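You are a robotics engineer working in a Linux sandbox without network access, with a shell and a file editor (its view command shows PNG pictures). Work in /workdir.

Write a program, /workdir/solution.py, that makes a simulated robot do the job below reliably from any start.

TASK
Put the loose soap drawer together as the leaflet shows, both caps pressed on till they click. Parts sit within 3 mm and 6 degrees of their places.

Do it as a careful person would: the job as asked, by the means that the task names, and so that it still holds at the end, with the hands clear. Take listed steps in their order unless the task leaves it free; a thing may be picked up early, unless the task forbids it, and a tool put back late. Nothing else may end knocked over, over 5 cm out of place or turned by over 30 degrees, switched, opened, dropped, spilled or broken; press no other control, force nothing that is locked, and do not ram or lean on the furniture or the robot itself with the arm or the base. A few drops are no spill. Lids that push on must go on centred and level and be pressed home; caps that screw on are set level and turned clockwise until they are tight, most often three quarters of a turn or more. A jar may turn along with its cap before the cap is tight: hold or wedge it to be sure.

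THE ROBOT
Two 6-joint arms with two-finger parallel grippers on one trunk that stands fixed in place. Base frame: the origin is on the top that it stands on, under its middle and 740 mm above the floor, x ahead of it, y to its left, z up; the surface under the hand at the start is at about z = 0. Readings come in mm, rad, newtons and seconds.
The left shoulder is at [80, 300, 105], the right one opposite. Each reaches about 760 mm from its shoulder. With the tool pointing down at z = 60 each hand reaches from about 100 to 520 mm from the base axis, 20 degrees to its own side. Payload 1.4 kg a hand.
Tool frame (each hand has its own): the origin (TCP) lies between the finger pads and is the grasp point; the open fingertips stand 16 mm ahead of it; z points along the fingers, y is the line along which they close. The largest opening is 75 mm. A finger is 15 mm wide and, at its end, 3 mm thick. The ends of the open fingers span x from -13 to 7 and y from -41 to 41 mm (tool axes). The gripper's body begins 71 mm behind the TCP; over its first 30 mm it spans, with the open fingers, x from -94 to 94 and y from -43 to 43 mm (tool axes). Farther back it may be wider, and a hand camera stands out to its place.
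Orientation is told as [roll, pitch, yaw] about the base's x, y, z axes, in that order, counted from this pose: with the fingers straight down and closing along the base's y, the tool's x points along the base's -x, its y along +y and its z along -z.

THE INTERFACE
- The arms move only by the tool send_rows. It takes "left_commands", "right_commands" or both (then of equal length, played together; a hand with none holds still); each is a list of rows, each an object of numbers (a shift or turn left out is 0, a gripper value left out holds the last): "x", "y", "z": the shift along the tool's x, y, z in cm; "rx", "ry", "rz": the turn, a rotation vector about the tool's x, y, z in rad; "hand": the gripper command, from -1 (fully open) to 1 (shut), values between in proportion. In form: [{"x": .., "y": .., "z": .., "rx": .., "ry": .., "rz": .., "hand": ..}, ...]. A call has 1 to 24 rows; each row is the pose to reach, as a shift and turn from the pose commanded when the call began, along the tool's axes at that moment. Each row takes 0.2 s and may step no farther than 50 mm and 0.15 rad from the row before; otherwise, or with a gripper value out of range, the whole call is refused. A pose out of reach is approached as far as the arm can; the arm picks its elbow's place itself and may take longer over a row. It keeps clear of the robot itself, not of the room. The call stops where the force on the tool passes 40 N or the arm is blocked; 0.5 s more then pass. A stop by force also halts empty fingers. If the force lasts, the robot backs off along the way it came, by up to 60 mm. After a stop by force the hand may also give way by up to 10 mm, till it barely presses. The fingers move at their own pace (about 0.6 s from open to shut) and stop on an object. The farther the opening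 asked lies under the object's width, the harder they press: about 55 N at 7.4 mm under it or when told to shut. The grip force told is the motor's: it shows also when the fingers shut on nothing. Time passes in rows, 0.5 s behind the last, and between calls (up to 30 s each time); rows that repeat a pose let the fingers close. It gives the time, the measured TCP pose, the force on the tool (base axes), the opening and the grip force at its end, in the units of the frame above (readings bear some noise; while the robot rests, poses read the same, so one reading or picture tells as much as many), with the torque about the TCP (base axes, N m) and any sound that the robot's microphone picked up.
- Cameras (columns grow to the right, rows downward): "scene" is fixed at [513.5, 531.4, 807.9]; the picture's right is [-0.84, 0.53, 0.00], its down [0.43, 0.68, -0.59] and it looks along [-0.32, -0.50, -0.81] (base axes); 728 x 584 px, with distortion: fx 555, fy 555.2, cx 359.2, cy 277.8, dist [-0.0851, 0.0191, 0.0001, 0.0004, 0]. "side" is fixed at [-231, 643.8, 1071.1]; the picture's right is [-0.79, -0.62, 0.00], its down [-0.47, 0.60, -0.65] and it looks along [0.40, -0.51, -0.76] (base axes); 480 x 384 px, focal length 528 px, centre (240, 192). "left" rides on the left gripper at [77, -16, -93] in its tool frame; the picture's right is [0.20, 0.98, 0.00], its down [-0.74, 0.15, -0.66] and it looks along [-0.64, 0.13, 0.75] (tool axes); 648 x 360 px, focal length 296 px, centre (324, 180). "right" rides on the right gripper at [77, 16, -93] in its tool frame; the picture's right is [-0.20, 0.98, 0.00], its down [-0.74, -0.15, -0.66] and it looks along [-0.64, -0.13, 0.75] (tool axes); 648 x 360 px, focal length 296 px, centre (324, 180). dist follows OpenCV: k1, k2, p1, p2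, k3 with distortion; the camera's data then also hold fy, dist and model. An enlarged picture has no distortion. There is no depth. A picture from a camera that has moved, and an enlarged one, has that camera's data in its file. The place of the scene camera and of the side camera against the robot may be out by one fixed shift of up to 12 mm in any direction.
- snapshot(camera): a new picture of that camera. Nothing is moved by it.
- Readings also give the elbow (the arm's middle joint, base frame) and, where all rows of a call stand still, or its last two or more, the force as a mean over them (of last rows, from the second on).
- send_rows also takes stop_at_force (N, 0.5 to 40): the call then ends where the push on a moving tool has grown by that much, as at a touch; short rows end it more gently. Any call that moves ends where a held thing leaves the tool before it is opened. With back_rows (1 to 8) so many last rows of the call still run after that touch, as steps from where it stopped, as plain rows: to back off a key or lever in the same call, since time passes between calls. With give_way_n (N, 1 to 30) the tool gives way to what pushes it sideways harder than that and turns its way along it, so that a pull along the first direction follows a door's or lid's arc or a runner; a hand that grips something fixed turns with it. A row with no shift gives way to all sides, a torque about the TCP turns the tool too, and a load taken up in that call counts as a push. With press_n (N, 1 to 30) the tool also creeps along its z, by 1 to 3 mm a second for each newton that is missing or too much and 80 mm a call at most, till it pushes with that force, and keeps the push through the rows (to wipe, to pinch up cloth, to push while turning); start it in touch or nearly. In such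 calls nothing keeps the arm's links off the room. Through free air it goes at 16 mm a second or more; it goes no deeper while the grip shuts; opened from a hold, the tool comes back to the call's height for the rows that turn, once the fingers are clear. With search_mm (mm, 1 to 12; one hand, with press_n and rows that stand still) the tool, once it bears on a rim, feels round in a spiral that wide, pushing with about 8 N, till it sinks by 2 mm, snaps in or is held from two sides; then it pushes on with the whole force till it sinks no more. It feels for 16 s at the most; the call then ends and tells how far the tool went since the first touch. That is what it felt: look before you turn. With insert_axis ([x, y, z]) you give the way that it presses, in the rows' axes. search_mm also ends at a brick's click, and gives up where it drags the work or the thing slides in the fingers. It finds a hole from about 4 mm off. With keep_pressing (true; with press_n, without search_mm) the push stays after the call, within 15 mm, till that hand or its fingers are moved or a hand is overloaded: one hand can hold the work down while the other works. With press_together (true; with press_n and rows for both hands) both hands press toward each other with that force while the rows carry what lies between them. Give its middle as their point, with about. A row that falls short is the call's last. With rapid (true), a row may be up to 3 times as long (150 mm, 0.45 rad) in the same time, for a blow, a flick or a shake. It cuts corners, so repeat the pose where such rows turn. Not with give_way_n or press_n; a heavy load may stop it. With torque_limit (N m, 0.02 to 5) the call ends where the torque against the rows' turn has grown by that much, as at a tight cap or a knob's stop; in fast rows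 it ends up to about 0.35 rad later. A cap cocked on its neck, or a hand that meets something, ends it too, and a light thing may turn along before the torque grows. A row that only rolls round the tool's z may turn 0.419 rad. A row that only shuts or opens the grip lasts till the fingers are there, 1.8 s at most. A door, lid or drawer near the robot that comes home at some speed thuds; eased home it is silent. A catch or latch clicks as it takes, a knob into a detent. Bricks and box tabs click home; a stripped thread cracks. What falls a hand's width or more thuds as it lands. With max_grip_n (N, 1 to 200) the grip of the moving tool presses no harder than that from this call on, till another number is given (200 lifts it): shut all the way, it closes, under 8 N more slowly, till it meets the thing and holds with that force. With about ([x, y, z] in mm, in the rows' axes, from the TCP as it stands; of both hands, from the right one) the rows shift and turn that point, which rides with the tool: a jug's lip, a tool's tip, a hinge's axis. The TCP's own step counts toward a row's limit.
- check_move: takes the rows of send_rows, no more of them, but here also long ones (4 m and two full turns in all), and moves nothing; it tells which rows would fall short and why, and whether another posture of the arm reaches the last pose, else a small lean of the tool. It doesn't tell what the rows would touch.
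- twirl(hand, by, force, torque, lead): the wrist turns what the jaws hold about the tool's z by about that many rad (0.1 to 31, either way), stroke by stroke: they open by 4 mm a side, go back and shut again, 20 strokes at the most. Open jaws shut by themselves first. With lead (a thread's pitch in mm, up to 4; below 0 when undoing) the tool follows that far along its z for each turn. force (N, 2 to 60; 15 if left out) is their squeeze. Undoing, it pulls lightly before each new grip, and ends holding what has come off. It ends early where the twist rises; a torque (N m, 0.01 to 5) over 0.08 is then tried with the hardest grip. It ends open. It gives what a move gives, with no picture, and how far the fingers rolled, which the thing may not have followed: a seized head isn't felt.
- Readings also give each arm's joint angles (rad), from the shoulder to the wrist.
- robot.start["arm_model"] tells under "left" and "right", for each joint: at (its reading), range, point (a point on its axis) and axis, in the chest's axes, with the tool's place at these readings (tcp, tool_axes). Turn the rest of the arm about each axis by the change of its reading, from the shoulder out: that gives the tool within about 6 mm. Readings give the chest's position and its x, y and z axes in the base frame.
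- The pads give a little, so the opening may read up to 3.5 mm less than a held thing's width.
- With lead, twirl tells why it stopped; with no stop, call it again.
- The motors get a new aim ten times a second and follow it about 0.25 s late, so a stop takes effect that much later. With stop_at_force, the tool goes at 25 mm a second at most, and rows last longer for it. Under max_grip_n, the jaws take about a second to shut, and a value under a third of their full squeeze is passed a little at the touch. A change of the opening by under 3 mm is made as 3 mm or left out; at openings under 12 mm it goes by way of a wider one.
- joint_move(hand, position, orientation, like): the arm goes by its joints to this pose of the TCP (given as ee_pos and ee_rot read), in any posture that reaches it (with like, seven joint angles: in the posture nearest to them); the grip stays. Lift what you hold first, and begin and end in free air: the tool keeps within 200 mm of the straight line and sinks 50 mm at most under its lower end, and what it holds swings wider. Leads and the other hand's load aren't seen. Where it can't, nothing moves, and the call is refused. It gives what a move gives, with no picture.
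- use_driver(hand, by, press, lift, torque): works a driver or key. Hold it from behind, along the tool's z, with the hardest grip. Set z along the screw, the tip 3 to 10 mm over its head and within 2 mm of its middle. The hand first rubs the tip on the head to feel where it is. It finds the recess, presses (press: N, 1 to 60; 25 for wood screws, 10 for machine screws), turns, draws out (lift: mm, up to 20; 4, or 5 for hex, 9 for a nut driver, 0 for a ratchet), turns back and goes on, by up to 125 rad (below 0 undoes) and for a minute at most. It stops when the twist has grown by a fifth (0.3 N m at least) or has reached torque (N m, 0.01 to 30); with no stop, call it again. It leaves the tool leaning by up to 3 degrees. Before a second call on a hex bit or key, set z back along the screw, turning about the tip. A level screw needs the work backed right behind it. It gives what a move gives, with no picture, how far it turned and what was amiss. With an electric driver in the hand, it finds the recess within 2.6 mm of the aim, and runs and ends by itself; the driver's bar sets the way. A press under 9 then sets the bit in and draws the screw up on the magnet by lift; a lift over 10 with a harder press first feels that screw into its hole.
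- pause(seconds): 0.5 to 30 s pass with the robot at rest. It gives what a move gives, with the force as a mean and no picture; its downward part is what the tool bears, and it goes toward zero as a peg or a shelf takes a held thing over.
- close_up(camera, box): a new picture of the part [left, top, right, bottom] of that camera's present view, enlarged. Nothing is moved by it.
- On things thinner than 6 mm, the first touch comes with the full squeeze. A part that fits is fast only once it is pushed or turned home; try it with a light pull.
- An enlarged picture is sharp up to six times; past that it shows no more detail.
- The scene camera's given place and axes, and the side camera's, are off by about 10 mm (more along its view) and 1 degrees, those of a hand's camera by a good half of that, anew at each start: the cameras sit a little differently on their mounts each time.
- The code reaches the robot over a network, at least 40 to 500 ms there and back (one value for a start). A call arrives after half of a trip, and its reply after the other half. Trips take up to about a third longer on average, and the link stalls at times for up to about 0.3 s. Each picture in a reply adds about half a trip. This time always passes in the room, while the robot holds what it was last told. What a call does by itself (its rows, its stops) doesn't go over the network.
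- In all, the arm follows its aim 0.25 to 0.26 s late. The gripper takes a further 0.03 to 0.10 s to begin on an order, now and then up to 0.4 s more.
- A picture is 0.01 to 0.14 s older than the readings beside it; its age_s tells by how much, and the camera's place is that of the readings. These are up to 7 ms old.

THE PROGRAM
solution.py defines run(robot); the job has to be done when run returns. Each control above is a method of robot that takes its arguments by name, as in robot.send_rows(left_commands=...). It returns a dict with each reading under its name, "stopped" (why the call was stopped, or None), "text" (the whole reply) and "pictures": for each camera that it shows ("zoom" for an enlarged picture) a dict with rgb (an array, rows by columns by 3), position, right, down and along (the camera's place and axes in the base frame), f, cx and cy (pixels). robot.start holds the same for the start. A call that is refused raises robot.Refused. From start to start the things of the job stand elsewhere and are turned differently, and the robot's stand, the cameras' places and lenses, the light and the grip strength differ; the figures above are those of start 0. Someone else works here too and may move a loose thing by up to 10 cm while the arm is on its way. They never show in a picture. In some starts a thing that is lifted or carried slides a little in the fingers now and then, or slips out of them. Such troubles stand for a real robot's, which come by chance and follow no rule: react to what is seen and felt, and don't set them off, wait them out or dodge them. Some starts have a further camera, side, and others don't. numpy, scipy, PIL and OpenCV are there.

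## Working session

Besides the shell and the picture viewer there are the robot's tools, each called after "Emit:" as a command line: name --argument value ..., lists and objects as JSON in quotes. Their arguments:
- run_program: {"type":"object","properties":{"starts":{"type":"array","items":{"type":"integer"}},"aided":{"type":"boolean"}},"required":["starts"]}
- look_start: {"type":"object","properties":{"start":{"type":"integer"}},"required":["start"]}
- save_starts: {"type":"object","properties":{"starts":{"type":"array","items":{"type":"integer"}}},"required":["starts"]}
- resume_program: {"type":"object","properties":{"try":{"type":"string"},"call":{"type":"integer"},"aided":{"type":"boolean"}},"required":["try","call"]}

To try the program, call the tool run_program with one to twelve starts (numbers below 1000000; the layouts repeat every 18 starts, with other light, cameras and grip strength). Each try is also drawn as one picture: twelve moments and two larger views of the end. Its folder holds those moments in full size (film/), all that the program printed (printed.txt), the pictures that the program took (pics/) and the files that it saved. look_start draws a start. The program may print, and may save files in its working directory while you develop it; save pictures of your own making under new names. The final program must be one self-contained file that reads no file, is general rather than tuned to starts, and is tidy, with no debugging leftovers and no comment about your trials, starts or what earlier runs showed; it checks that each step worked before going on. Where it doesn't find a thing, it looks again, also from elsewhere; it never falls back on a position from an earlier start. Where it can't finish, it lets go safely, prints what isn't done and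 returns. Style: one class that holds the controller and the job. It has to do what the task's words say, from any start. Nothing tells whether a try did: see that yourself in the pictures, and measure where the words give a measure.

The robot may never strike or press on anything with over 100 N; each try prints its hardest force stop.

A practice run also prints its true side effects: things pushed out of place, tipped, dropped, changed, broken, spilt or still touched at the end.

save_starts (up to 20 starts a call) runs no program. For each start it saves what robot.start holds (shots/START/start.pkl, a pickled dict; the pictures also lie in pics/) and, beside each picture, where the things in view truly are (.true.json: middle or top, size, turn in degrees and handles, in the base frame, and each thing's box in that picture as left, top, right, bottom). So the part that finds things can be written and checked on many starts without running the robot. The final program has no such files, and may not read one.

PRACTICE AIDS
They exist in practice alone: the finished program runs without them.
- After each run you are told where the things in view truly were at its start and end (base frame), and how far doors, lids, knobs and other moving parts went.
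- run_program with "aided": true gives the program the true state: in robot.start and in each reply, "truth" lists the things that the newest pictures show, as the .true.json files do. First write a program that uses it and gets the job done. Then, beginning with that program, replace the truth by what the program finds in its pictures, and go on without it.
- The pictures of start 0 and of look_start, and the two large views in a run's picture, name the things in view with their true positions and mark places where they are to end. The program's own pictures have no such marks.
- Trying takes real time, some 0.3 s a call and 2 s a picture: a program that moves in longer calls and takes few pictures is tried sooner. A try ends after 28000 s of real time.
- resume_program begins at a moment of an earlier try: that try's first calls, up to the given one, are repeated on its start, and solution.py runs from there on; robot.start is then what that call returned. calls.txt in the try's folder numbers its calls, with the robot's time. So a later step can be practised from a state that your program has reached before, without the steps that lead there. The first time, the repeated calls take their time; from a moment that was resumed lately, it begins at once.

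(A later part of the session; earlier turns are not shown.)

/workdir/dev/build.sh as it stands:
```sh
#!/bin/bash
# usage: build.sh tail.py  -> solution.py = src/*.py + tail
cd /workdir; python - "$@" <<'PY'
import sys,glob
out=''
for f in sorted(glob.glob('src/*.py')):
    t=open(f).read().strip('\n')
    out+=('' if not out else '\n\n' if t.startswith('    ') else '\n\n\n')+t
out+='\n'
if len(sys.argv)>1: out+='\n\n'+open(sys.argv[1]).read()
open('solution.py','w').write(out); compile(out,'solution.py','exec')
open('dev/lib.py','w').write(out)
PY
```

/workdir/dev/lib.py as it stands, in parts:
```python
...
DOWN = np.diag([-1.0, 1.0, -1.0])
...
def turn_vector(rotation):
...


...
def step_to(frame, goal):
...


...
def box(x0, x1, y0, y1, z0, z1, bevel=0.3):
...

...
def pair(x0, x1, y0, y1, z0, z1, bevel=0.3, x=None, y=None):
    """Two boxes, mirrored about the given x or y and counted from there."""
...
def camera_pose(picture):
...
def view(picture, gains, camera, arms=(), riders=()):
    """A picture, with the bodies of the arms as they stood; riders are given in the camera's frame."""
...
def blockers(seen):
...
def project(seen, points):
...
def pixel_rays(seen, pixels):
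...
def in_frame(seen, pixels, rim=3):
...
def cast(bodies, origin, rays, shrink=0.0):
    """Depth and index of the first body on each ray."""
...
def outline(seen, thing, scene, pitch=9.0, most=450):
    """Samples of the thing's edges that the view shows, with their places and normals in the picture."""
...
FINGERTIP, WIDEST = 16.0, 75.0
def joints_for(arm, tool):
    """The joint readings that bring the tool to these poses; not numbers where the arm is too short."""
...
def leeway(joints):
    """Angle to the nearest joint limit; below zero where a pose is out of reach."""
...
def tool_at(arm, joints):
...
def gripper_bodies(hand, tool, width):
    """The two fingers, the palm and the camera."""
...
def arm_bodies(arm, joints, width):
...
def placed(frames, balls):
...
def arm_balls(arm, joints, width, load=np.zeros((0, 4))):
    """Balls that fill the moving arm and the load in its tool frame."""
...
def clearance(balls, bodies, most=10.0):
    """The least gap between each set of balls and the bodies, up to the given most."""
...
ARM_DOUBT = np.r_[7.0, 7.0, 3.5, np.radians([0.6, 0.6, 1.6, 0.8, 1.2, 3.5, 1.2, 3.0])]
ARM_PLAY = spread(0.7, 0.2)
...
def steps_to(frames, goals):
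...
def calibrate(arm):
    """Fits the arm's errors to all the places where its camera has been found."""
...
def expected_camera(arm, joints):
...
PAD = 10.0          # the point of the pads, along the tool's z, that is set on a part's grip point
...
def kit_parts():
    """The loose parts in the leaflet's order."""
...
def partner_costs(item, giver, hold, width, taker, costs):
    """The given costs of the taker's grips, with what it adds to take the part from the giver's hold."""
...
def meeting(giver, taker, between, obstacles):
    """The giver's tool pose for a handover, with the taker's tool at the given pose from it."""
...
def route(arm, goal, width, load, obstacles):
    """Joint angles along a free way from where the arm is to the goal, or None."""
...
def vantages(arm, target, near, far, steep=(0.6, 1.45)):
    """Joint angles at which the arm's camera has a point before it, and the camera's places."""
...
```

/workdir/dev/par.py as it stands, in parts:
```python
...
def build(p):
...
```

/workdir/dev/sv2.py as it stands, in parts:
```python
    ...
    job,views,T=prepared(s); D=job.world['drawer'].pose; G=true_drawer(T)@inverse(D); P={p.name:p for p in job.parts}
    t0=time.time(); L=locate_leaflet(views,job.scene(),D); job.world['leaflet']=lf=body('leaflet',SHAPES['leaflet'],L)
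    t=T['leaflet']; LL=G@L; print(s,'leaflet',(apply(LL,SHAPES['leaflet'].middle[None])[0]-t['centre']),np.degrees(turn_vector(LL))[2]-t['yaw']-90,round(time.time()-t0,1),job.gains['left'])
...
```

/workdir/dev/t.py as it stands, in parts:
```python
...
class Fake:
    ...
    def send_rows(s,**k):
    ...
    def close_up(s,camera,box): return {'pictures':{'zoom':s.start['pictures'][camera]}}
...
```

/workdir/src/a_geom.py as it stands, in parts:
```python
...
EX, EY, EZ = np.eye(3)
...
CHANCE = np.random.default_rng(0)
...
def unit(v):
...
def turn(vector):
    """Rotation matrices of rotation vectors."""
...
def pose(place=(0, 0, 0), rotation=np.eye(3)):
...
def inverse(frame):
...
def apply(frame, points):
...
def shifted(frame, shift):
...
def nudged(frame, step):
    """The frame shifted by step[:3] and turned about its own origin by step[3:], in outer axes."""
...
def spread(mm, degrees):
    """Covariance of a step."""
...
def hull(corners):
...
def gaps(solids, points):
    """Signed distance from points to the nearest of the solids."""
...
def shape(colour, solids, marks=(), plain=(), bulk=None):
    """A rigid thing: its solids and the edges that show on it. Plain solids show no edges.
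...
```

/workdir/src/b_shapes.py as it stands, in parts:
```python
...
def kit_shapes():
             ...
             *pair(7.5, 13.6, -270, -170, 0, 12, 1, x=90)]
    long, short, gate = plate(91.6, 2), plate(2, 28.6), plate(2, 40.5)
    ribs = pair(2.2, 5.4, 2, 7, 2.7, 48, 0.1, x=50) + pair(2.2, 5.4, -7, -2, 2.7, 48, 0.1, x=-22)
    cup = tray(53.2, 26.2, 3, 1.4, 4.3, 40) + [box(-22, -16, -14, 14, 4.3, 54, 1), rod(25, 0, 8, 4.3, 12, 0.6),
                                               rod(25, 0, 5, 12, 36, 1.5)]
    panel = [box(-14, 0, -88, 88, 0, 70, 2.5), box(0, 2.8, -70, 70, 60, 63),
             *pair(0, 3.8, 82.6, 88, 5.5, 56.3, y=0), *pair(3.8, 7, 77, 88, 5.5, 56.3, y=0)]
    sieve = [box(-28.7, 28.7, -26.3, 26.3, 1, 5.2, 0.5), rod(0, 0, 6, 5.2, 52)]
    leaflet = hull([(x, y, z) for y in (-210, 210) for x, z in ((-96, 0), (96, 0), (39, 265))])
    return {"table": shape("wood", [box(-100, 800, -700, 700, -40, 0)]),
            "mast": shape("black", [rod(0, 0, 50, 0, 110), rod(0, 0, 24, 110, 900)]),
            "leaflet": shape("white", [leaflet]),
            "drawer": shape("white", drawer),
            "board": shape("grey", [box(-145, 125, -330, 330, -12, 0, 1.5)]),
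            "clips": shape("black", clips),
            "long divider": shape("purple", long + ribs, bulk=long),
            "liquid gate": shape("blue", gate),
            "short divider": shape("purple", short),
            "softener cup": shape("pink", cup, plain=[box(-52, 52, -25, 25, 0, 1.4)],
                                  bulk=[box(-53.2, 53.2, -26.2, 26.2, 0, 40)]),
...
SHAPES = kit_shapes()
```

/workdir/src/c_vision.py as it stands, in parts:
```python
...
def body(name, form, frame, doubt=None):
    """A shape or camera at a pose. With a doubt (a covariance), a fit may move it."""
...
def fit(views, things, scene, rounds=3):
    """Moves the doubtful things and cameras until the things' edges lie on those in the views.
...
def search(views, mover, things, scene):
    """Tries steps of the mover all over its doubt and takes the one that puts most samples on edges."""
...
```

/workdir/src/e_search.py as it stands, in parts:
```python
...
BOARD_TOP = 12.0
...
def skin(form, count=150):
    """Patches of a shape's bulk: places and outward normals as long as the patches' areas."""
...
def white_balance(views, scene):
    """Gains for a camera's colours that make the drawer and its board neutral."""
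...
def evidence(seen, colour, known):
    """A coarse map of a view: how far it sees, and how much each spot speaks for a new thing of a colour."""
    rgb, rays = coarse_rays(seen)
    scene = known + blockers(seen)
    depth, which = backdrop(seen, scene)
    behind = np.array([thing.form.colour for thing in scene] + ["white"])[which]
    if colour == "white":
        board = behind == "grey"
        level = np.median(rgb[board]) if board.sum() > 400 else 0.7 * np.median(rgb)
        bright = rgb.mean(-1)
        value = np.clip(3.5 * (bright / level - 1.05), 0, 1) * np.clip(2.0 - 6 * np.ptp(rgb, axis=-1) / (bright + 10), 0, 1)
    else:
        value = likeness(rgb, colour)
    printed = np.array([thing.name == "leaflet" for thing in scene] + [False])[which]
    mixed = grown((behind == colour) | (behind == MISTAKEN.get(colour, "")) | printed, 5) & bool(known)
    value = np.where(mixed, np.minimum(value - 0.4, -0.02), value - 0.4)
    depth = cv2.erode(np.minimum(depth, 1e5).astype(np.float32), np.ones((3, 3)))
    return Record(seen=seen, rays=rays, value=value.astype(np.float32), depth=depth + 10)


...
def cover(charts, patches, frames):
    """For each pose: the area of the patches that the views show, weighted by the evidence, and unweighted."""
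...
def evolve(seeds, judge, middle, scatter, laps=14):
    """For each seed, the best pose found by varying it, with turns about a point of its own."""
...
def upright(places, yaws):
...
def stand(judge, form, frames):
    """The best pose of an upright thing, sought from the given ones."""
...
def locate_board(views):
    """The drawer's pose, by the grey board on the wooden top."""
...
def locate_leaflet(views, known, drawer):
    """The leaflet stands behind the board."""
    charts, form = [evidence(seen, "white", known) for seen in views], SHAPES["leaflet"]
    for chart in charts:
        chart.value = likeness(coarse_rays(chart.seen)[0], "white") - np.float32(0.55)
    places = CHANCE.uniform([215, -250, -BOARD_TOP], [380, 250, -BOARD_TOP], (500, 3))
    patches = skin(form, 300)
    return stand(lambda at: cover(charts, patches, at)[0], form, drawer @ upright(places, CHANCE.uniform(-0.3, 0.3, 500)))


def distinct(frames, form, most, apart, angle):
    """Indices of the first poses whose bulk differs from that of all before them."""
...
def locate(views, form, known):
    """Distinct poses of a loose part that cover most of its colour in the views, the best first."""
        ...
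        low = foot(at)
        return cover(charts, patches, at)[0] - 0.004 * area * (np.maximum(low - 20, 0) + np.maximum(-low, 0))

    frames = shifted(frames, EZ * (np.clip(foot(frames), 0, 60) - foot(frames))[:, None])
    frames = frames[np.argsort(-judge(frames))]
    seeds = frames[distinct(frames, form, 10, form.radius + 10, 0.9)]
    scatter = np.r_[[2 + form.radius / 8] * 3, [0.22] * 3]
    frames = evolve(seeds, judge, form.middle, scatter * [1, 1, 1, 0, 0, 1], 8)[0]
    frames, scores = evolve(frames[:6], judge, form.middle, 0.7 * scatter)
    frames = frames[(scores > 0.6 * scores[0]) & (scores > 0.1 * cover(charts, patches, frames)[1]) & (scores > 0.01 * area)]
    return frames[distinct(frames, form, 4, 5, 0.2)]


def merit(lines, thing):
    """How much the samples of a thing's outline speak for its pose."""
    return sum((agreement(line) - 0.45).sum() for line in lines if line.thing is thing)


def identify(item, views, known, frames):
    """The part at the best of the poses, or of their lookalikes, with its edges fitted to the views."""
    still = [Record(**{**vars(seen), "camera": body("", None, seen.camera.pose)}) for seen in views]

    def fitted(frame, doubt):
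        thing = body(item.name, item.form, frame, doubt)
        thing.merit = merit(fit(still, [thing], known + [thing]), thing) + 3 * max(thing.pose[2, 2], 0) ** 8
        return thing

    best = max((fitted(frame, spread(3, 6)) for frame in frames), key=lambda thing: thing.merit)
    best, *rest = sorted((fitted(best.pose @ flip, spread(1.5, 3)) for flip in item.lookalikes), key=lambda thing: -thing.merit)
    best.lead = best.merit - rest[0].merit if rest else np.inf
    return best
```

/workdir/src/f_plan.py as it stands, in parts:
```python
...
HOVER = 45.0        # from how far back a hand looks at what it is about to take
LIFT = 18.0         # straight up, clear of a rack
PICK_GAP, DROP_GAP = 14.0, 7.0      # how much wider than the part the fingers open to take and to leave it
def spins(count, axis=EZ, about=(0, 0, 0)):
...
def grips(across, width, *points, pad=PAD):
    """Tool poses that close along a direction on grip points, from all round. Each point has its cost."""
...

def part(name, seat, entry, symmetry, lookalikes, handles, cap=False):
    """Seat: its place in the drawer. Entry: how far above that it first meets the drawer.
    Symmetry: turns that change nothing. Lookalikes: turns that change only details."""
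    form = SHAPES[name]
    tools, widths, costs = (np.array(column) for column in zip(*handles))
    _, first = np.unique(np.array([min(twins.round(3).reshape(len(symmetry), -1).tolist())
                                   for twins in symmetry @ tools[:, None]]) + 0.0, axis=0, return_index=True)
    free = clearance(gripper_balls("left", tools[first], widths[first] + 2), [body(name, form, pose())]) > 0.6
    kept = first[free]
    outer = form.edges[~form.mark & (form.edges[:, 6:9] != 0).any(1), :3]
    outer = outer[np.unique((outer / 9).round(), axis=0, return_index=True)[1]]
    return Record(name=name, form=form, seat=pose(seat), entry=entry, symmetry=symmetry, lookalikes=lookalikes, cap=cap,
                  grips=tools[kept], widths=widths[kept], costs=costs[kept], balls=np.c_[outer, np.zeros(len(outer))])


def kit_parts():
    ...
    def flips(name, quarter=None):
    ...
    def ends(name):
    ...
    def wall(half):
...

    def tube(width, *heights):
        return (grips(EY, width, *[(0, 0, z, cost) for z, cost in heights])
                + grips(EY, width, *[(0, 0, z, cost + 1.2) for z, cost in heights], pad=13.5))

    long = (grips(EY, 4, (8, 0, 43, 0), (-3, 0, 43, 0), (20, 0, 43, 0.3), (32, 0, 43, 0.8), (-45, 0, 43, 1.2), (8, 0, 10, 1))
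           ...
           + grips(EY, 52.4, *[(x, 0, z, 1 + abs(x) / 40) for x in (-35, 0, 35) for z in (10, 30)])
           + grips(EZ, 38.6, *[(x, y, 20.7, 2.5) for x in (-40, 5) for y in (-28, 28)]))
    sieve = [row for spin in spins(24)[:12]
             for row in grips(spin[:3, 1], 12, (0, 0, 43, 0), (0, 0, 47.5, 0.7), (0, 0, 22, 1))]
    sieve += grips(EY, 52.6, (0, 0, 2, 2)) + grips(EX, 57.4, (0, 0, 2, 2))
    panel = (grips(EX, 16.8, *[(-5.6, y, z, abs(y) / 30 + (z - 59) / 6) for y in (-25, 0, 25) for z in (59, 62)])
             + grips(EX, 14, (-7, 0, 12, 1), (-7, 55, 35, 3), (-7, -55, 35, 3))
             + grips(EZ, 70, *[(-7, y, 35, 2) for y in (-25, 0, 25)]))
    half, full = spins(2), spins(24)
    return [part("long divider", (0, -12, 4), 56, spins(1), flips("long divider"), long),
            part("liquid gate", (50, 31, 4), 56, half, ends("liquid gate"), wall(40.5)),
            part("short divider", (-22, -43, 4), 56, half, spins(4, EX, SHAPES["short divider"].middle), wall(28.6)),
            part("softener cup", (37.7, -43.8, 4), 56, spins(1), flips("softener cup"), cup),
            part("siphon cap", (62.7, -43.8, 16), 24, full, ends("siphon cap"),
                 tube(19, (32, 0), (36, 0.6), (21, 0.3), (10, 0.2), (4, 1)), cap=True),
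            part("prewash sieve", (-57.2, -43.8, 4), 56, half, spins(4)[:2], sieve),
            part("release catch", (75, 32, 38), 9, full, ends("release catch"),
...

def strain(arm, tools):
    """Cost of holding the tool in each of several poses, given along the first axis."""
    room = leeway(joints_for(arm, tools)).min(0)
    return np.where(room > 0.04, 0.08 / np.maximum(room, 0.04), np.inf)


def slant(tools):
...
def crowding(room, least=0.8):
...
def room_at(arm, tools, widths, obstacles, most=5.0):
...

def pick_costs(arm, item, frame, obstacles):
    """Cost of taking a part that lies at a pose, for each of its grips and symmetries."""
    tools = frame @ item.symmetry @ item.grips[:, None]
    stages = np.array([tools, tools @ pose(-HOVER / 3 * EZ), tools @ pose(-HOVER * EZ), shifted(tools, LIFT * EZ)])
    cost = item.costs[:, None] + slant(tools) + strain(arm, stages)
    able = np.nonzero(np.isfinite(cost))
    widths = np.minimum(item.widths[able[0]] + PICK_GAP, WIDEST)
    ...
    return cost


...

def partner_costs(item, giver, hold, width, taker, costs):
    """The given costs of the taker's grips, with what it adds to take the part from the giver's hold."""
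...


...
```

View /workdir/v/a.png

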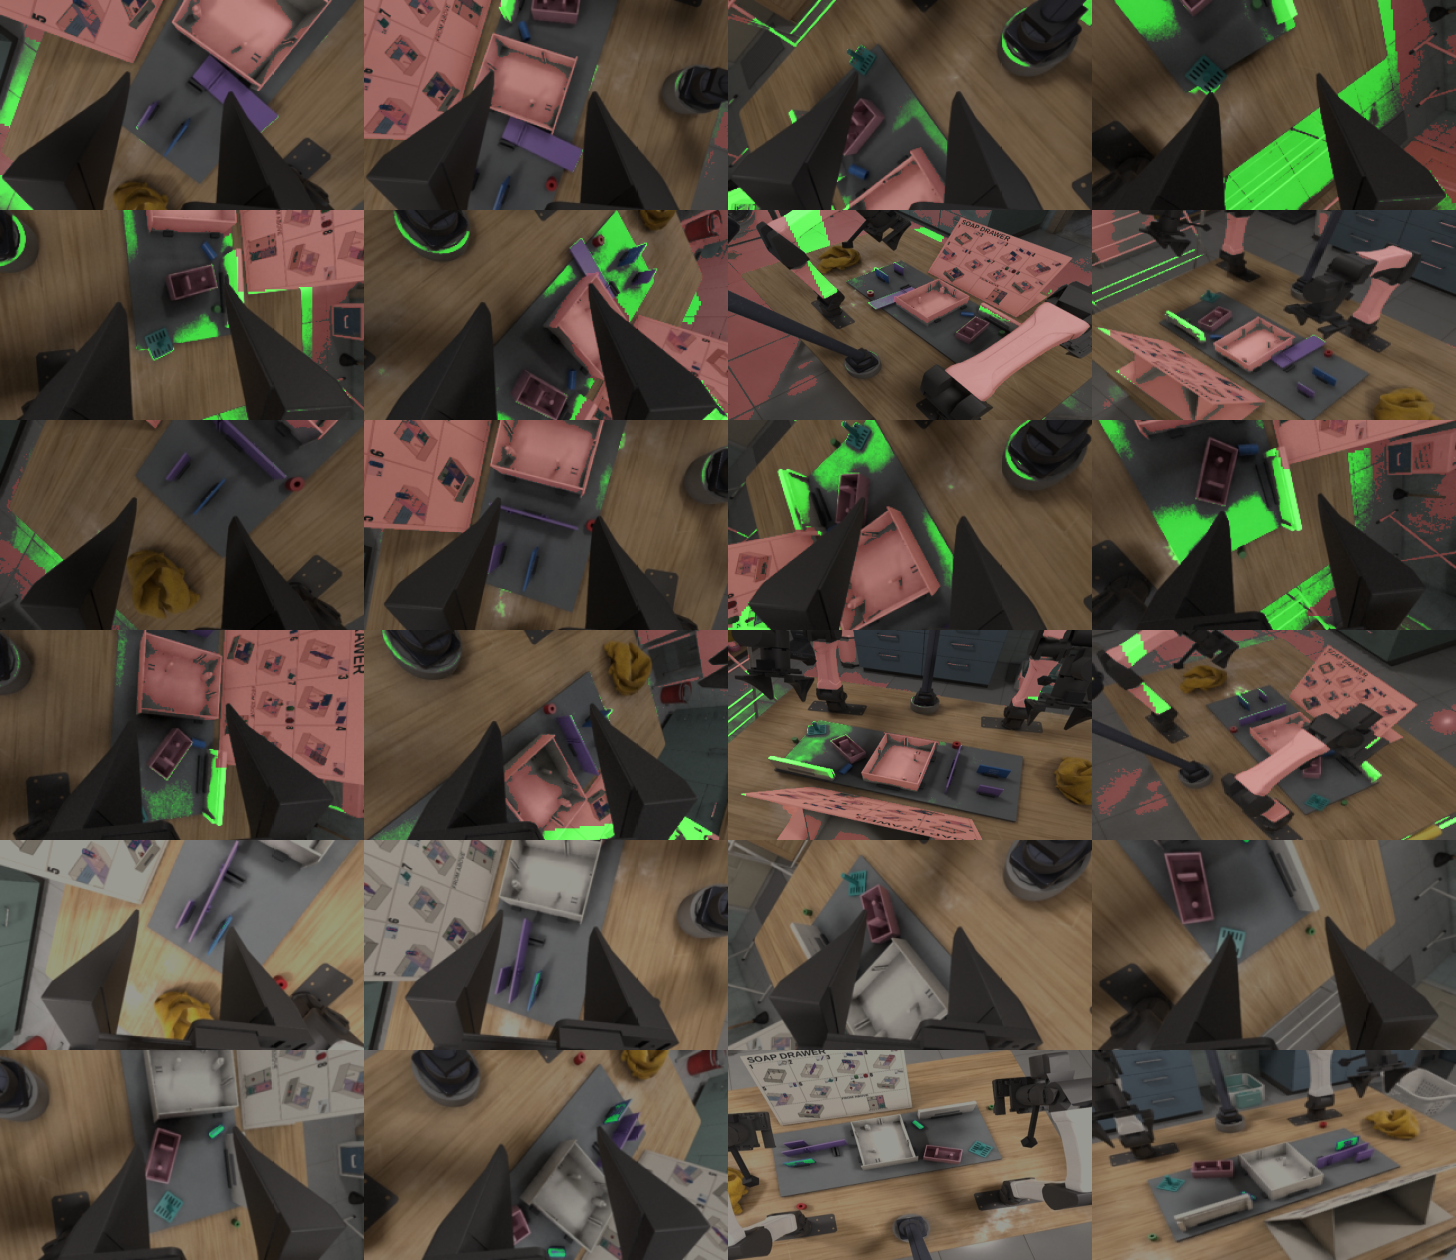

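```bash
cd /workdir && python - <<'E'
p='/workdir/src/e_search.py'; t=open(p).read()
t=t.replace('''        level = np.median(rgb[board]) if board.sum() > 400 else 0.7 * np.median(rgb)
        bright = rgb.mean(-1)
        value = np.clip(3.5 * (bright / level - 1.05), 0, 1)''','''        bright = rgb.mean(-1)
        level = np.percentile(bright[board], 75) if board.sum() > 400 else 0.8 * np.median(bright)
        value = np.clip(3.0 * (bright / level - 1.08), 0, 1)''')
t=t.replace('''    frames, scores = evolve(frames[:6], judge, form.middle, 0.7 * scatter)
    frames = frames[(scores > 0.6 * scores[0]) & (scores > 0.1 * cover(charts, patches, frames)[1]) & (scores > 0.01 * area)]
    return frames[distinct(frames, form, 4, 5, 0.2)]''','''    frames, scores = evolve(frames[:7], judge, form.middle, 0.7 * scatter)
    frames = frames[(scores > 0.25 * scores[0]) & (scores > 0.04 * cover(charts, patches, frames)[1]) & (scores > 0.005 * area)]
    return frames[distinct(frames, form, 5, 5, 0.2)]''')
t=t.replace('''def merit(lines, thing):''','''def contradicted(views, thing, known):
    """Whether the views show much of the place of a thing without its colour."""
    patches = skin(thing.form)
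    gain, area = cover([evidence(seen, thing.form.colour, known) for seen in views], patches, thing.pose[None])
    return area[0] > 0.15 * np.linalg.norm(patches[:, 3:], axis=1).sum() and gain[0] < -0.22 * area[0]


def frozen(views):
    """The views with cameras that a fit leaves alone."""
    return [Record(**{**vars(seen), "camera": body("", None, seen.camera.pose)}) for seen in views]


def merit(lines, thing):''')
t=t.replace('''    still = [Record(**{**vars(seen), "camera": body("", None, seen.camera.pose)}) for seen in views]
''','''    still = frozen(views)
''')
t=t.replace('''    return best
''','''    best.doubt = None
    return best
''')
t=t.replace('''    return stand(lambda at: cover(charts, patches, at)[0], form, drawer @ upright(places, CHANCE.uniform(-0.3, 0.3, 500)))''','''    frames = drawer @ upright(places, CHANCE.uniform(-0.3, 0.3, 500))
    doubt = spread([10, 12, 0.5], [0.2, 0.2, 3])
    leaflet = body("leaflet", form, stand(lambda at: cover(charts, patches, at)[0], form, frames), doubt)
    search(frozen(views), leaflet, [leaflet], known + [leaflet])
    leaflet.doubt = doubt / 9
    fit(frozen(views), [leaflet], known + [leaflet])
    return body("leaflet", form, leaflet.pose)''')
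open(p,'w').write(t)
p='/workdir/src/b_shapes.py'; t=open(p).read()
t=t.replace('''    leaflet = hull([(x, y, z) for y in (-210, 210) for x, z in ((-96, 0), (96, 0), (39, 265))])''','''    sheet = hull([(x, y, z) for y in (-210, 210) for x, z in ((-96, 1), (-94, 0), (41, 264), (39, 265))])
    prop = hull([(x, y, z) for y in (-200, 200) for x, z in ((-93, 0), (96, 0), (39, 255))])''').replace('shape("white", [leaflet])','shape("white", [sheet], plain=[prop], bulk=[prop])')
open(p,'w').write(t)
E
sed -i "s/L=locate_leaflet(views,job.scene(),D); job.world\['leaflet'\]=lf=body('leaflet',SHAPES\['leaflet'\],L)/job.world['leaflet']=lf=locate_leaflet(views,job.scene(),D); L=lf.pose/" dev/sv2.py
dev/build.sh && cd dev && (python sv2.py 36 42 38 44 48 50 > o1.txt & python sv2.py 51 43 13 53 37 41 > o2.txt; wait; cat o1.txt o2.txt | grep -E "leaflet|front|NOT|release|long")
```

```text
36 leaflet [ 1.35  0.03 -0.06] -0.29025022416020363 0.6 [1.   1.02 0.99]
    long divid [-1. -1.  1.] tilt 82 85 0.68 360 lead 54.4 4 0.8 0.7
    front pane [26. 26. 38.] tilt 90 0 0.54 195 lead 0.1 5 0.9 0.6
    release ca [-0.  1.  3.] tilt 1 0 0.65 77 lead 7.0 5 0.6 0.4
42 leaflet [-29.84  -4.64  -0.93] 9.129610912713105 0.8 [1.14 0.99 0.9 ]
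    long divid [ 2.  1. -0.] tilt 1 0 0.86 220 lead 38.5 3 0.9 0.5
    front pane [-2. -0.  1.] tilt 1 0 0.88 199 lead 15.4 5 0.7 0.6
    release ca [-2.  1. -2.] tilt 13 90 0.54 118 lead 9.3 5 0.5 0.7
38 leaflet [ 3.82  0.3  -0.7 ] -0.30962675884597957 1.0 [1.01 1.01 0.98]
    long divid [ 0.  0. -0.] tilt 0 0 0.86 341 lead 63.6 4 0.9 0.7
    front pane [ 4. -0. -0.] tilt 8 0 0.82 476 lead 55.9 5 1.0 0.9
    release catch NOT FOUND
44 leaflet [ 2.12  1.62 -0.23] 1.2156075365580534 0.8 [1.04 1.   0.97]
    long divid [-1.  0.  3.] tilt 1 0 0.83 257 lead 49.0 5 0.9 0.7
    front pane [ 1.  1. -0.] tilt 1 0 0.84 318 lead 17.2 5 0.9 0.8
    release ca [ 1.  0. -0.] tilt 5 0 0.76 159 lead 15.5 5 0.9 0.6
48 leaflet [ 2.04  0.7  -0.44] 0.5786913832835126 0.8 [1.11 0.99 0.92]
    long divid [-2.  1.  1.] tilt 90 90 0.64 282 lead 34.7 5 0.8 0.8
    front pane [1. 0. 1.] tilt 1 0 0.88 215 lead 4.7 5 0.8 0.8
    release ca [ 3. -1. -1.] tilt 99 90 0.65 99 lead 3.7 4 1.0 0.4
50 leaflet [ 3.14  0.43 -0.58] -0.508617395612049 0.8 [1.02 1.02 0.96]
    long divid [ 0.  1. -1.] tilt 44 49 0.7 306 lead 60.9 5 0.8 0.7
    front pane [ 0. -0.  0.] tilt 0 0 0.94 299 lead 32.6 5 0.7 0.7
    release ca [ 1. -0. -0.] tilt 5 0 0.78 147 lead 17.6 5 0.5 0.4
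51 leaflet [ 2.61 -0.02 -0.11] -0.0371840387581841 0.8 [1.01 1.   0.99]
    long divid [0. 1. 1.] tilt 80 80 0.68 305 lead 48.4 5 0.8 0.7
    front pane [-0.  0. -0.] tilt 0 0 0.94 287 lead 21.4 5 0.7 0.8
    release ca [ 1. -1. -2.] tilt 4 0 0.76 121 lead 7.7 5 0.6 0.4
43 leaflet [13.71 -2.93  0.31] 0.10084424091972721 0.8 [1.05 1.01 0.95]
    long divid [-0. -0.  1.] tilt 107 108 0.65 349 lead 54.8 3 0.9 0.8
    front pane [ 3. -1. -1.] tilt 2 0 0.96 203 lead 16.5 5 0.7 0.6
    release ca [1. 0. 0.] tilt 90 90 0.6 45 lead 0.4 5 0.6 0.5
13 leaflet [ 2.04  1.38 -0.18] 0.3689497526665235 0.9 [1.02 1.02 0.96]
    long divid [-3. -2.  2.] tilt 5 0 0.6 332 lead 33.8 5 0.8 0.9
    front pane [ 8. -2. -2.] tilt 13 0 0.77 261 lead 4.2 3 0.8 0.5
    liquid gate NOT FOUND
    release catch NOT FOUND
53 leaflet [ 3.44 -2.25 -0.1 ] -0.3764417388813115 1.2 [1.07 1.01 0.93]
    long divid [ 1. -1.  1.] tilt 0 0 0.76 270 lead 54.3 2 0.8 0.4
    front pane [ 12. -10.  16.] tilt 52 0 0.64 345 lead 3.8 5 0.8 0.5
    release ca [-1. -0.  0.] tilt 4 0 0.79 140 lead 15.5 5 0.5 0.4
37 leaflet [ 4.98  1.65 -0.18] -1.0430925067281578 1.3 [0.97 1.   1.04]
    long divid [-1. -0.  1.] tilt 0 0 0.82 355 lead 62.0 5 1.0 0.9
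    front pane [ 2.  1. -1.] tilt 8 8 0.84 348 lead 24.2 4 1.0 0.6
    release ca [ 1. -1. -0.] tilt 2 0 0.74 95 lead 2.8 5 0.5 0.5
41 leaflet [13.71  2.33 -0.79] -0.10673991912965164 1.5 [1.07 1.   0.94]
    long divid [-0. -0.  1.] tilt 1 0 0.81 278 lead 44.0 5 1.1 1.0
    front pane [-1. -0. -0.] tilt 1 0 0.94 217 lead 17.0 5 0.8 0.6
    release ca [ 2. -1. -1.] tilt 27 0 0.64 65 lead 2.3 5 0.5 0.4
```

```bash
cd /workdir && python - <<'E'
p='/workdir/src/e_search.py'; t=open(p).read()
a=t.index('def identify')
t=t[:a]+'''def levelled(form, frame):
    """The nearest pose with a face level, and by how much it is turned."""
    axis = frame[:3, :3] @ np.round(frame[2, :3] / np.abs(frame[2, :3]).max() * 0.5001)
    lean = np.cross(unit(axis), EZ)
    return nudged(frame @ pose(form.middle), np.r_[0, 0, 0, lean]) @ pose(-form.middle), np.linalg.norm(lean)


def identify(item, views, known, frames):
    """The part at the best of the poses, or of their lookalikes, with its edges fitted to the views.

    Its .lead tells by how much it beats the other lookalikes."""
    def fitted(frame, doubt):
        thing = body(item.name, item.form, frame, doubt)
        thing.merit = merit(fit(frozen(views), [thing], known + [thing]), thing)
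        thing.merit += 3 * max(thing.pose[2, 2], 0) ** 8 + 3 * np.exp(-(levelled(item.form, thing.pose)[1] / 0.1) ** 2)
        return thing

    def ranked(things):
        return sorted(things, key=lambda thing: -thing.merit)

    found = ranked(fitted(frame, spread(3, 6)) for frame in frames)
    found = ranked(found[:1] + [fitted(levelled(item.form, thing.pose)[0], spread(3, [1, 1, 5])) for thing in found[:2]])
    best, *rest = ranked(fitted(found[0].pose @ flip, spread(1.5, 3)) for flip in item.lookalikes)
    best.lead, best.doubt = best.merit - rest[0].merit if rest else np.inf, None
    return best
'''
t=t.replace("CHANCE.uniform(-0.3, 0.3, 500))","CHANCE.uniform(-0.15, 0.15, 500))")
open(p,'w').write(t)

p='/workdir/src/f_plan.py'; t=open(p).read()
t=t.replace('''def part(name, seat, entry, symmetry, lookalikes, handles, cap=False):
    """Seat: its place in the drawer. Entry: how far above that it first meets the drawer.
    Symmetry: turns that change nothing. Lookalikes: turns that change only details."""
    form = SHAPES[name]
''','''def part(name, seat, entry, symmetry, lookalikes, handles, rests, sites, crown, cap=False):
    """Seat: its place in the drawer. Entry: how far above that it first meets the drawer.
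    Symmetry: turns that change nothing. Lookalikes: turns that change only details.
    Rests: turns in which it lies still. Sites: where it goes in first. Crown: where it is pressed."""
    form = SHAPES[name]
''')
t=t.replace('''    return Record(name=name, form=form, seat=pose(seat), entry=entry, symmetry=symmetry, lookalikes=lookalikes, cap=cap,
                  grips''','''    return Record(name=name, form=form, seat=pose(seat), entry=entry, symmetry=symmetry, lookalikes=lookalikes, cap=cap,
                  rests=turn(np.pi / 2 * np.array(rests)), sites=np.array(sites, float), crown=np.array(crown, float),
                  setbacks=0, last=None, inspected=False,
                  grips''')
t=t.replace('''    def tube(width, *heights):
        return (grips(EY, width, *[(0, 0, z, cost) for z, cost in heights])
                + grips(EY, width, *[(0, 0, z, cost + 1.2) for z, cost in heights], pad=13.5))
''','''    def tube(width, length, *heights):
        return (grips(EY, width, *[(0, 0, z, cost) for z, cost in heights])
                + grips(EY, width, *[(0, 0, z, cost + 1.2) for z, cost in heights], pad=13.5)
                + [row for row in grips(EZ, length, (0, 0, length / 2, 1.5), pad=12) if row[0][0, 2] > 0.99])
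''')
a=t.index("    half, full = spins(2), spins(24)"); b=t.index("def strain")
t=t[:a]+'''    half, full, up = spins(2), spins(24), 0 * EZ
    return [part("long divider", (0, -12, 4), 56, spins(1), flips("long divider"), long,
                 [EX, -EX], [(88, 0, 0), (-88, 0, 0)], (0, 0, 55)),
            part("liquid gate", (50, 31, 4), 56, half, ends("liquid gate"), wall(40.5),
                 [EY], [(0, 37, 0), (0, -37, 0)], (0, 0, 55)),
            part("short divider", (-22, -43, 4), 56, half, spins(4, EX, SHAPES["short divider"].middle), wall(28.6),
                 [EY], [(0, 26, 0), (0, -26, 0)], (0, 0, 55)),
            part("softener cup", (37.7, -43.8, 4), 56, spins(1), flips("softener cup"), cup,
                 [up], [(50, 0, 0), (-50, 0, 0)], (-19, 0, 54)),
            part("siphon cap", (62.7, -43.8, 16), 24, full, ends("siphon cap"),
                 tube(19, 42, (32, 0), (36, 0.6), (21, 0.3), (10, 0.2), (4, 1)), [up, EX], [(0, 0, 0)], (0, 0, 42), True),
            part("prewash sieve", (-57.2, -43.8, 4), 56, half, spins(4)[:2], sieve,
                 [up], [(25, 0, 0), (-25, 0, 0)], (0, 0, 52)),
            part("release catch", (75, 32, 38), 9, full, ends("release catch"),
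                 tube(18, 20, (12, 0), (15, 0.4), (17.5, 1.2), (8, 0), (5, 0.4), (2.5, 1.2)),
                 [up, EX], [(0, 0, 0)], (0, 0, 20), True),
            part("level float", (-30, 32, 4), 46, (full[:, None] @ ends("level float")).reshape(-1, 4, 4), spins(1),
                 tube(24, 22.2, (13, 0), (16.5, 0.4), (19.5, 1.2)), [up, EX], [(0, 0, 0)], (0, 10, 22.2)),
            part("front panel", (-95.3, 0, 0), 60, spins(1), flips("front panel"), panel,
                 [up, -EY], [(3, 82, 5), (3, -82, 5)], (-7, 0, 70))]


'''+t[b:]
a=t.index("def pick_costs"); b=t.index("def partner_costs")
t=t[:a]+'''def eased(arm, tools):
    """The poses, leaned outward where the arm is too short for them."""
    outward = unit(np.cross(tools[..., :3, 3] - arm.base[:3, 3], EZ))
    for _ in range(3):
        short = leeway(joints_for(arm, tools))[..., None] < 0.08
        tools = nudged(tools, np.concatenate([0 * outward, 0.1 * outward * short], -1))
    return tools


def hovering(arm, tools):
    return eased(arm, tools @ pose(-HOVER * EZ))


def pick_costs(arm, item, frame, obstacles, wanted=None):
    """Cost of taking a part that lies at a pose, for each of its grips (or the wanted ones) and symmetries."""
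    tools = frame @ item.symmetry @ item.grips[:, None]
    cost = item.costs[:, None] + slant(tools) + (0 if wanted is None else np.where(wanted, 0, np.inf)[:, None])
    able = np.nonzero(np.isfinite(cost))
    cost[able] += strain(arm, np.array([tools[able], tools[able] @ pose(-HOVER / 3 * EZ), shifted(tools[able], LIFT * EZ)]))
    for stage in (lambda at: at, lambda at: at @ pose(-HOVER / 3 * EZ), lambda at: hovering(arm, at)):
        able = np.nonzero(np.isfinite(cost))
        widths = np.minimum(item.widths[able[0]] + PICK_GAP, WIDEST)
        cost[able] += crowding(room_at(arm, stage(tools[able]), widths, obstacles))
    return cost


def put_costs(arm, item, holds, widths, seat, obstacles, least=0.8):
    """Cost of seating a part with each hold and symmetry, and how far above its seat it has to be let go."""
    tools = seat @ item.symmetry @ holds[:, None]
    cost = slant(tools) + strain(arm, np.array([tools, shifted(tools, (max(item.entry, 40) + 10) * EZ)]))
    extra, early = np.full(cost.shape, np.inf), np.zeros(cost.shape)
    for height in (0, 3, 6, 10):
        able = np.nonzero(np.isfinite(cost) & (extra > 0.3 * height) & (height < item.entry - 2))
        room = room_at(arm, shifted(tools[able], height * EZ), widths[able[0]] + DROP_GAP, obstacles)
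        price = 0.3 * height + crowding(room, least)
        early[able] = np.where(price < extra[able], height, early[able])
        extra[able] = np.minimum(price, extra[able])
    return cost + extra, early


def resting_places(item, drawer, obstacles, count):
    """Poses in which a part would lie still and clear of everything, on the board or on the top before it."""
    form, tries = item.form, 60 * count
    frames = upright(CHANCE.uniform([170, -330, 0], [430, 330, 0], (tries, 3)), CHANCE.uniform(-np.pi, np.pi, tries))
    frames = frames @ pose(rotation=CHANCE.choice(item.rests, tries)) @ pose(-form.middle)
    corners = apply(frames, np.array(list(np.ndindex(2, 2, 2))) * (form.high - form.low) + form.low)
    over = gaps(SHAPES["board"].solids, apply(inverse(drawer), corners * [1, 1, 0] + [0, 0, 6]))
    inside = np.abs(apply(inverse(drawer), corners)[..., :2] - SHAPES["board"].middle[:2]) < SHAPES["board"].high[:2] - 10
    on = inside.all((1, 2))
    frames = shifted(frames, EZ * (on * BOARD_TOP - corners[..., 2].min(1))[:, None])
    others = [thing for thing in obstacles if thing.name not in ("table", "board")]
    room = clearance(placed(frames, item.balls), others, 40) + 20 * CHANCE.random(tries)
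    order = np.argsort(-room)
    return frames[order[((on | (over.min(1) > 30)) & (room > 32))[order]]][:count]


'''+t[b:]
open(p,'w').write(t)
E
grep -n "def partner_costs" -A40 src/f_plan.py | head -5
```

```text
172:def partner_costs(item, giver, hold, width, taker, costs):
173-    """The given costs of the taker's grips, with what it adds to take the part from the giver's hold."""
174-    tools = inverse(hold) @ item.symmetry @ item.grips[:, None]
175-    cost = costs[:, None] + np.where(tools[..., 2, 2] < 0.45, 0.8 * (tools[..., 2, 2] + 0.4) ** 2, np.inf)
176-    able = np.nonzero(np.isfinite(cost))
```

```bash
cd /workdir && python - <<'E'
p='/workdir/src/e_search.py'; t=open(p).read()
t=t.replace('''    lean = np.cross(unit(axis), EZ)
''','''    lean = unit(np.cross(axis, EZ)) * np.arccos(min(unit(axis)[2], 1))
''')
open(p,'w').write(t)
p='/workdir/src/f_plan.py'; t=open(p).read()
t=t.replace("handles, rests, sites, crown, cap=False):\n    \"\"\"Seat: its place in the drawer. Entry: how far above that it first meets the drawer.","handles, rests, sites, crown, cap=False, host=\"drawer\"):\n    \"\"\"Seat: its place in its host. Entry: how far above that it first meets anything.")
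t=t.replace("setbacks=0, last=None, inspected=False,","host=host, setbacks=0, last=None, inspected=False,")
t=t.replace('part("siphon cap", (62.7, -43.8, 16), 24','part("siphon cap", (25, 0, 12), 24').replace("[up, EX], [(0, 0, 0)], (0, 0, 42), True)",'\n                 [up, EX], [(0, 0, 0)], (0, 0, 42), True, "softener cup")').replace("(4, 1)), \n","(4, 1)),\n")
open(p,'w').write(t)
E
cat > src/g_core.py <<'E'
# ---------------------------------------------------------------- the controller and the job

PARKED = np.array([0.0, -0.25, 1.4, 1.45, 0.0, 0.0])
TOUR = [(420, 240), (330, 40), (400, -170), (190, -170), (230, 330)]
OUTSIDE = body("outside", shape("", pair(-300, 900, 520, 900, 0, 900, y=0) + pair(-300, 270, 430, 900, 250, 900, y=0)
                                + [box(-400, -190, -900, 900, 0, 900)]), pose())
LOW_AIR = body("low air", shape("", [box(110, 700, -700, 700, 0, 75)]), pose())
FAR_SIDE = body("far side", shape("", [box(450, 700, -700, 700, 0, 320)]), pose())


class Setback(Exception):
    """A step did not work out; the job looks again and tries anew."""


class SoapDrawerJob:
    def __init__(self, robot):
        self.robot, self.reply = robot, robot.start
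        self.parts = kit_parts()
        self.arms = [self.new_arm(hand) for hand in ("left", "right")]
        self.fixed = {name: body(name, None, camera_pose(picture), spread(13, 1.6))
                      for name, picture in robot.start["pictures"].items() if name in ("scene", "side")}
        self.gains = {name: np.ones(3, np.float32) for name in robot.start["pictures"]}
        self.world = {name: body(name, SHAPES[name], pose()) for name in ("table", "mast")}
        self.seated = set()

    def new_arm(self, hand):
        start = self.robot.start
        points = np.array(start["arm_model"][hand]["point"])
        nominal = Record(base=pose(np.r_[points[0, :2], points[1, 2]] + start["chest position"]), offsets=np.zeros(6))
        joints = joints_for(nominal, self.read_tool(hand))
        arm = Record(hand=hand, nominal=nominal, first=joints, joints=joints, width=start[f"{hand}_width"],
                     mount=inverse(self.read_tool(hand)) @ camera_pose(start["pictures"][hand]),
                     errors=np.zeros(len(ARM_DOUBT)), sightings=[], slip=pose(), held=None)
        calibrate(arm)
        return arm

    # ------------------------------------------------------------ state

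    def read_tool(self, hand):
        roll, pitch, yaw = self.reply[f"{hand}_ee_rot"]
        return pose(self.reply[f"{hand}_ee_pos"], turn(yaw * EZ) @ turn(pitch * EY) @ turn(roll * EX) @ DOWN)

    def tool(self, arm):
        """The tool's true pose: by the calibrated arm, and by what its camera last saw nearby."""
        return arm.slip @ tool_at(arm, arm.joints)

    def other(self, arm):
        return self.arms[arm is self.arms[0]]

    def holder(self, item):
        return next((arm for arm in self.arms if arm.held and arm.held.item is item), None)

    def scene(self, but=None):
        return [thing for name, thing in self.world.items() if name != but]

    def missing(self):
        return [item for item in self.parts if item.name not in self.world]

    def bodies(self, arm):
        return gripper_bodies(arm.hand, self.tool(arm), arm.width) + arm_bodies(arm, arm.joints, arm.width)[4:]

    def obstacles(self, arm):
        """What an arm has to keep clear of, with the space where things may be that are not yet found."""
        unknown = [LOW_AIR] * bool(self.missing()) + [FAR_SIDE] * ("leaflet" not in self.world)
        return self.scene(arm.held and arm.held.item.name) + [OUTSIDE] + unknown + self.bodies(self.other(arm))

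    # ------------------------------------------------------------ moving

    def send(self, arm, poses, opening=None, **options):
        """Plays poses, given as the arm reads them, one to a row. Tells whether the call was stopped."""
        base = self.read_tool(arm.hand)
        for first in range(0, len(poses), 24):
            moves = inverse(base) @ np.array(poses[first:first + 24])
            rows = [dict(zip(("x", "y", "z", "rx", "ry", "rz"), np.r_[move[:3, 3] / 10, turn_vector(move)].tolist()))
                    for move in moves]
            if opening is not None:
                rows[0]["hand"] = float(np.clip(1 - 2 * opening / WIDEST, -1, 1))
            self.reply = self.robot.send_rows(**{f"{arm.hand}_commands": rows}, **options)
            base = base @ moves[-1]
            if self.reply["stopped"]:
                break
        for each in self.arms:
            joints = joints_for(each.nominal, self.read_tool(each.hand))
            each.joints, each.width = np.where(np.isnan(joints), each.joints, joints), self.reply[f"{each.hand}_width"]
        self.carry(arm)
        return bool(self.reply["stopped"])

    def carry(self, arm):
        """Moves a held part along with the hand, and notices when it is gone."""
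        if arm.held:
            item, width = arm.held.item, arm.held.width
            self.world[item.name].pose = self.tool(arm) @ inverse(arm.held.hold)
            if arm.width < max(width - 6, 0.3 * width) or "left the" in (self.reply["stopped"] or ""):
                arm.held = None
                self.forget(item)
                raise Setback(f"the {item.name} has slipped from the {arm.hand} hand")

    def travel(self, arm, goal, opening=None):
        """Goes through free air to the goal's joint angles."""
        if not leeway(goal) > 0:
            raise Setback(f"the {arm.hand} arm cannot reach")
        other = self.other(arm)
        width = max(arm.width, opening or 0)
        load = placed(inverse(arm.held.hold), arm.held.item.balls) if arm.held else np.zeros((0, 4))
        if goal is not PARKED and not other.held and clearance(arm_balls(arm, goal, width, load), self.bodies(other), 50) < 45:
            self.park(other)
        way = route(arm, goal, width, load, self.obstacles(arm))
        if way is None and goal is not PARKED and not other.held:
            self.park(other)
            way = route(arm, goal, width, load, self.obstacles(arm))
        if way is None:
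            raise Setback(f"the {arm.hand} arm has no free way")
        way = np.vstack([arm.joints, way])
        steps = steps_to(tool_at(arm.nominal, way[:-1]), tool_at(arm.nominal, way[1:]))
        rows = np.maximum(np.linalg.norm(steps[:, :3], axis=1) / 38, np.linalg.norm(steps[:, 3:], axis=1) / 0.135)
        rows = np.r_[0, rows.cumsum()]
        speeds = np.r_[0.4, 0.8, np.ones(int(rows[-1])), 0.7, 0.3].cumsum()
        way = np.array([np.interp(speeds * rows[-1] / speeds[-1], rows, angles) for angles in way.T]).T
        arm.slip = pose()
        if self.send(arm, tool_at(arm.nominal, way), opening):
            raise Setback(f"the {arm.hand} arm was stopped on its way: {self.reply['stopped']}")
        if np.linalg.norm(self.tool(arm)[:3, 3] - tool_at(arm, goal)[:3, 3]) > 12:
            raise Setback(f"the {arm.hand} arm fell short")

    def park(self, arm):
        if np.abs(arm.joints - PARKED).max() > 0.1:
            self.travel(arm, PARKED)

    def glide(self, arm, goal, pace=10.0, opening=None, **options):
        """Goes straight to a true tool pose, by so many millimetres a row. Tells whether it was stopped."""
        joints = joints_for(arm, inverse(arm.slip) @ goal)
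        if np.isnan(joints).any():
            raise Setback(f"the {arm.hand} arm cannot reach")
        here = self.read_tool(arm.hand)
        step = step_to(here, tool_at(arm.nominal, joints))
        count = int(max(np.linalg.norm(step[:3]) / pace, np.linalg.norm(step[3:]) / 0.08)) + 1
        return self.send(arm, nudged(here, np.linspace(0, 1, count + 1)[1:, None] * step), opening, **options)

    def miss(self, arm, goal):
        """How far the tool is from a pose, in millimetres at its tip and a hand's width from there."""
        step = step_to(self.tool(arm), goal)
        return max(np.linalg.norm(step[:3]), 80 * np.linalg.norm(step[3:]))

    def settle(self, arm, goal, within=0.35):
        """Takes up the joints' friction until the tool is at a true pose."""
        for _ in range(5):
            if self.miss(arm, goal) < within:
                break
            if self.glide(arm, goal):
                raise Setback(f"the {arm.hand} hand has met something")

    def back_off(self, arm, shift):
        """Shifts the tool as far along a line as the arm reaches."""
        goals = shifted(self.tool(arm), np.outer([1, 0.7, 0.4, 0.2], shift))
        able = leeway(joints_for(arm, inverse(arm.slip) @ goals)) > 0.01
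        if able.any():
            self.glide(arm, goals[able.argmax()])

    def set_fingers(self, arm, opening):
        self.send(arm, [self.read_tool(arm.hand)] * 2, opening)

    # ------------------------------------------------------------ looking

    def lens(self, name):
        """A camera's whole view as it is now, but for the picture."""
        arm = next((arm for arm in self.arms if arm.hand == name), None)
        arms = [thing for each in self.arms if each is not arm for thing in self.bodies(each)]
        picture = self.robot.start["pictures"][name]
        if arm is None:
            return view(picture, self.gains[name], Record(**vars(self.fixed[name]), arm=None), arms)
        camera = expected_camera(arm, arm.joints)
        camera.pose, camera.joints, camera.arm = arm.slip @ camera.pose, arm.joints, arm
        riders = gripper_bodies(name, inverse(arm.mount), arm.width)[:3]
        return view(picture, self.gains[name], camera, arms + self.bodies(arm)[4:7], riders)

    def shoot(self, lens, point=None, radius=0.0):
        """A new view through a lens: its whole picture, or a ball about a point enlarged."""
        middle, half = lens.size / 2, lens.size / 2
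        if point is not None:
            middle, depth = project(lens, point)
            half = lens.size * np.clip(radius * lens.f / depth / lens.size[1], 1 / 12, 1 / 2)
            middle = np.clip(middle, half, lens.size - half)
        corners = np.r_[middle - half, middle + half].round().astype(int).tolist()
        picture = self.robot.close_up(camera=lens.camera.name, box=corners)["pictures"]["zoom"]
        return view(picture, self.gains[lens.camera.name], lens.camera, lens.arms, lens.riders)

    def shows(self, lens, points, but=None):
        """The share of the points that a lens has in sight."""
        pixel, depth = project(lens, points)
        hit = cast(self.scene(but) + blockers(lens), lens.camera.pose[:3, 3], pixel_rays(lens, pixel))[0]
        return np.mean(in_frame(lens, pixel, 8) & (depth > 30) & (hit > depth - 4))

    def landmarks(self):
        return [thing for name, thing in self.world.items() if name in ("drawer", "board", "clips") or name in self.seated]

    def anchor(self, seen):
        """Finds a view's camera against the drawer and its board. Tells whether that worked."""
        camera, marks = seen.camera, self.landmarks()
        start, doubt = camera.pose, camera.doubt
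        if np.trace(doubt[3:, 3:]) > np.radians(1.0) ** 2:
            search([seen], camera, marks, self.scene())
            camera.doubt = doubt / 6 + ARM_PLAY
        fit([seen], marks, self.scene())
        if camera.count < 60 or camera.score < 0.55:
            camera.pose, camera.doubt = start, doubt
            return False
        camera.doubt = 3 * camera.left
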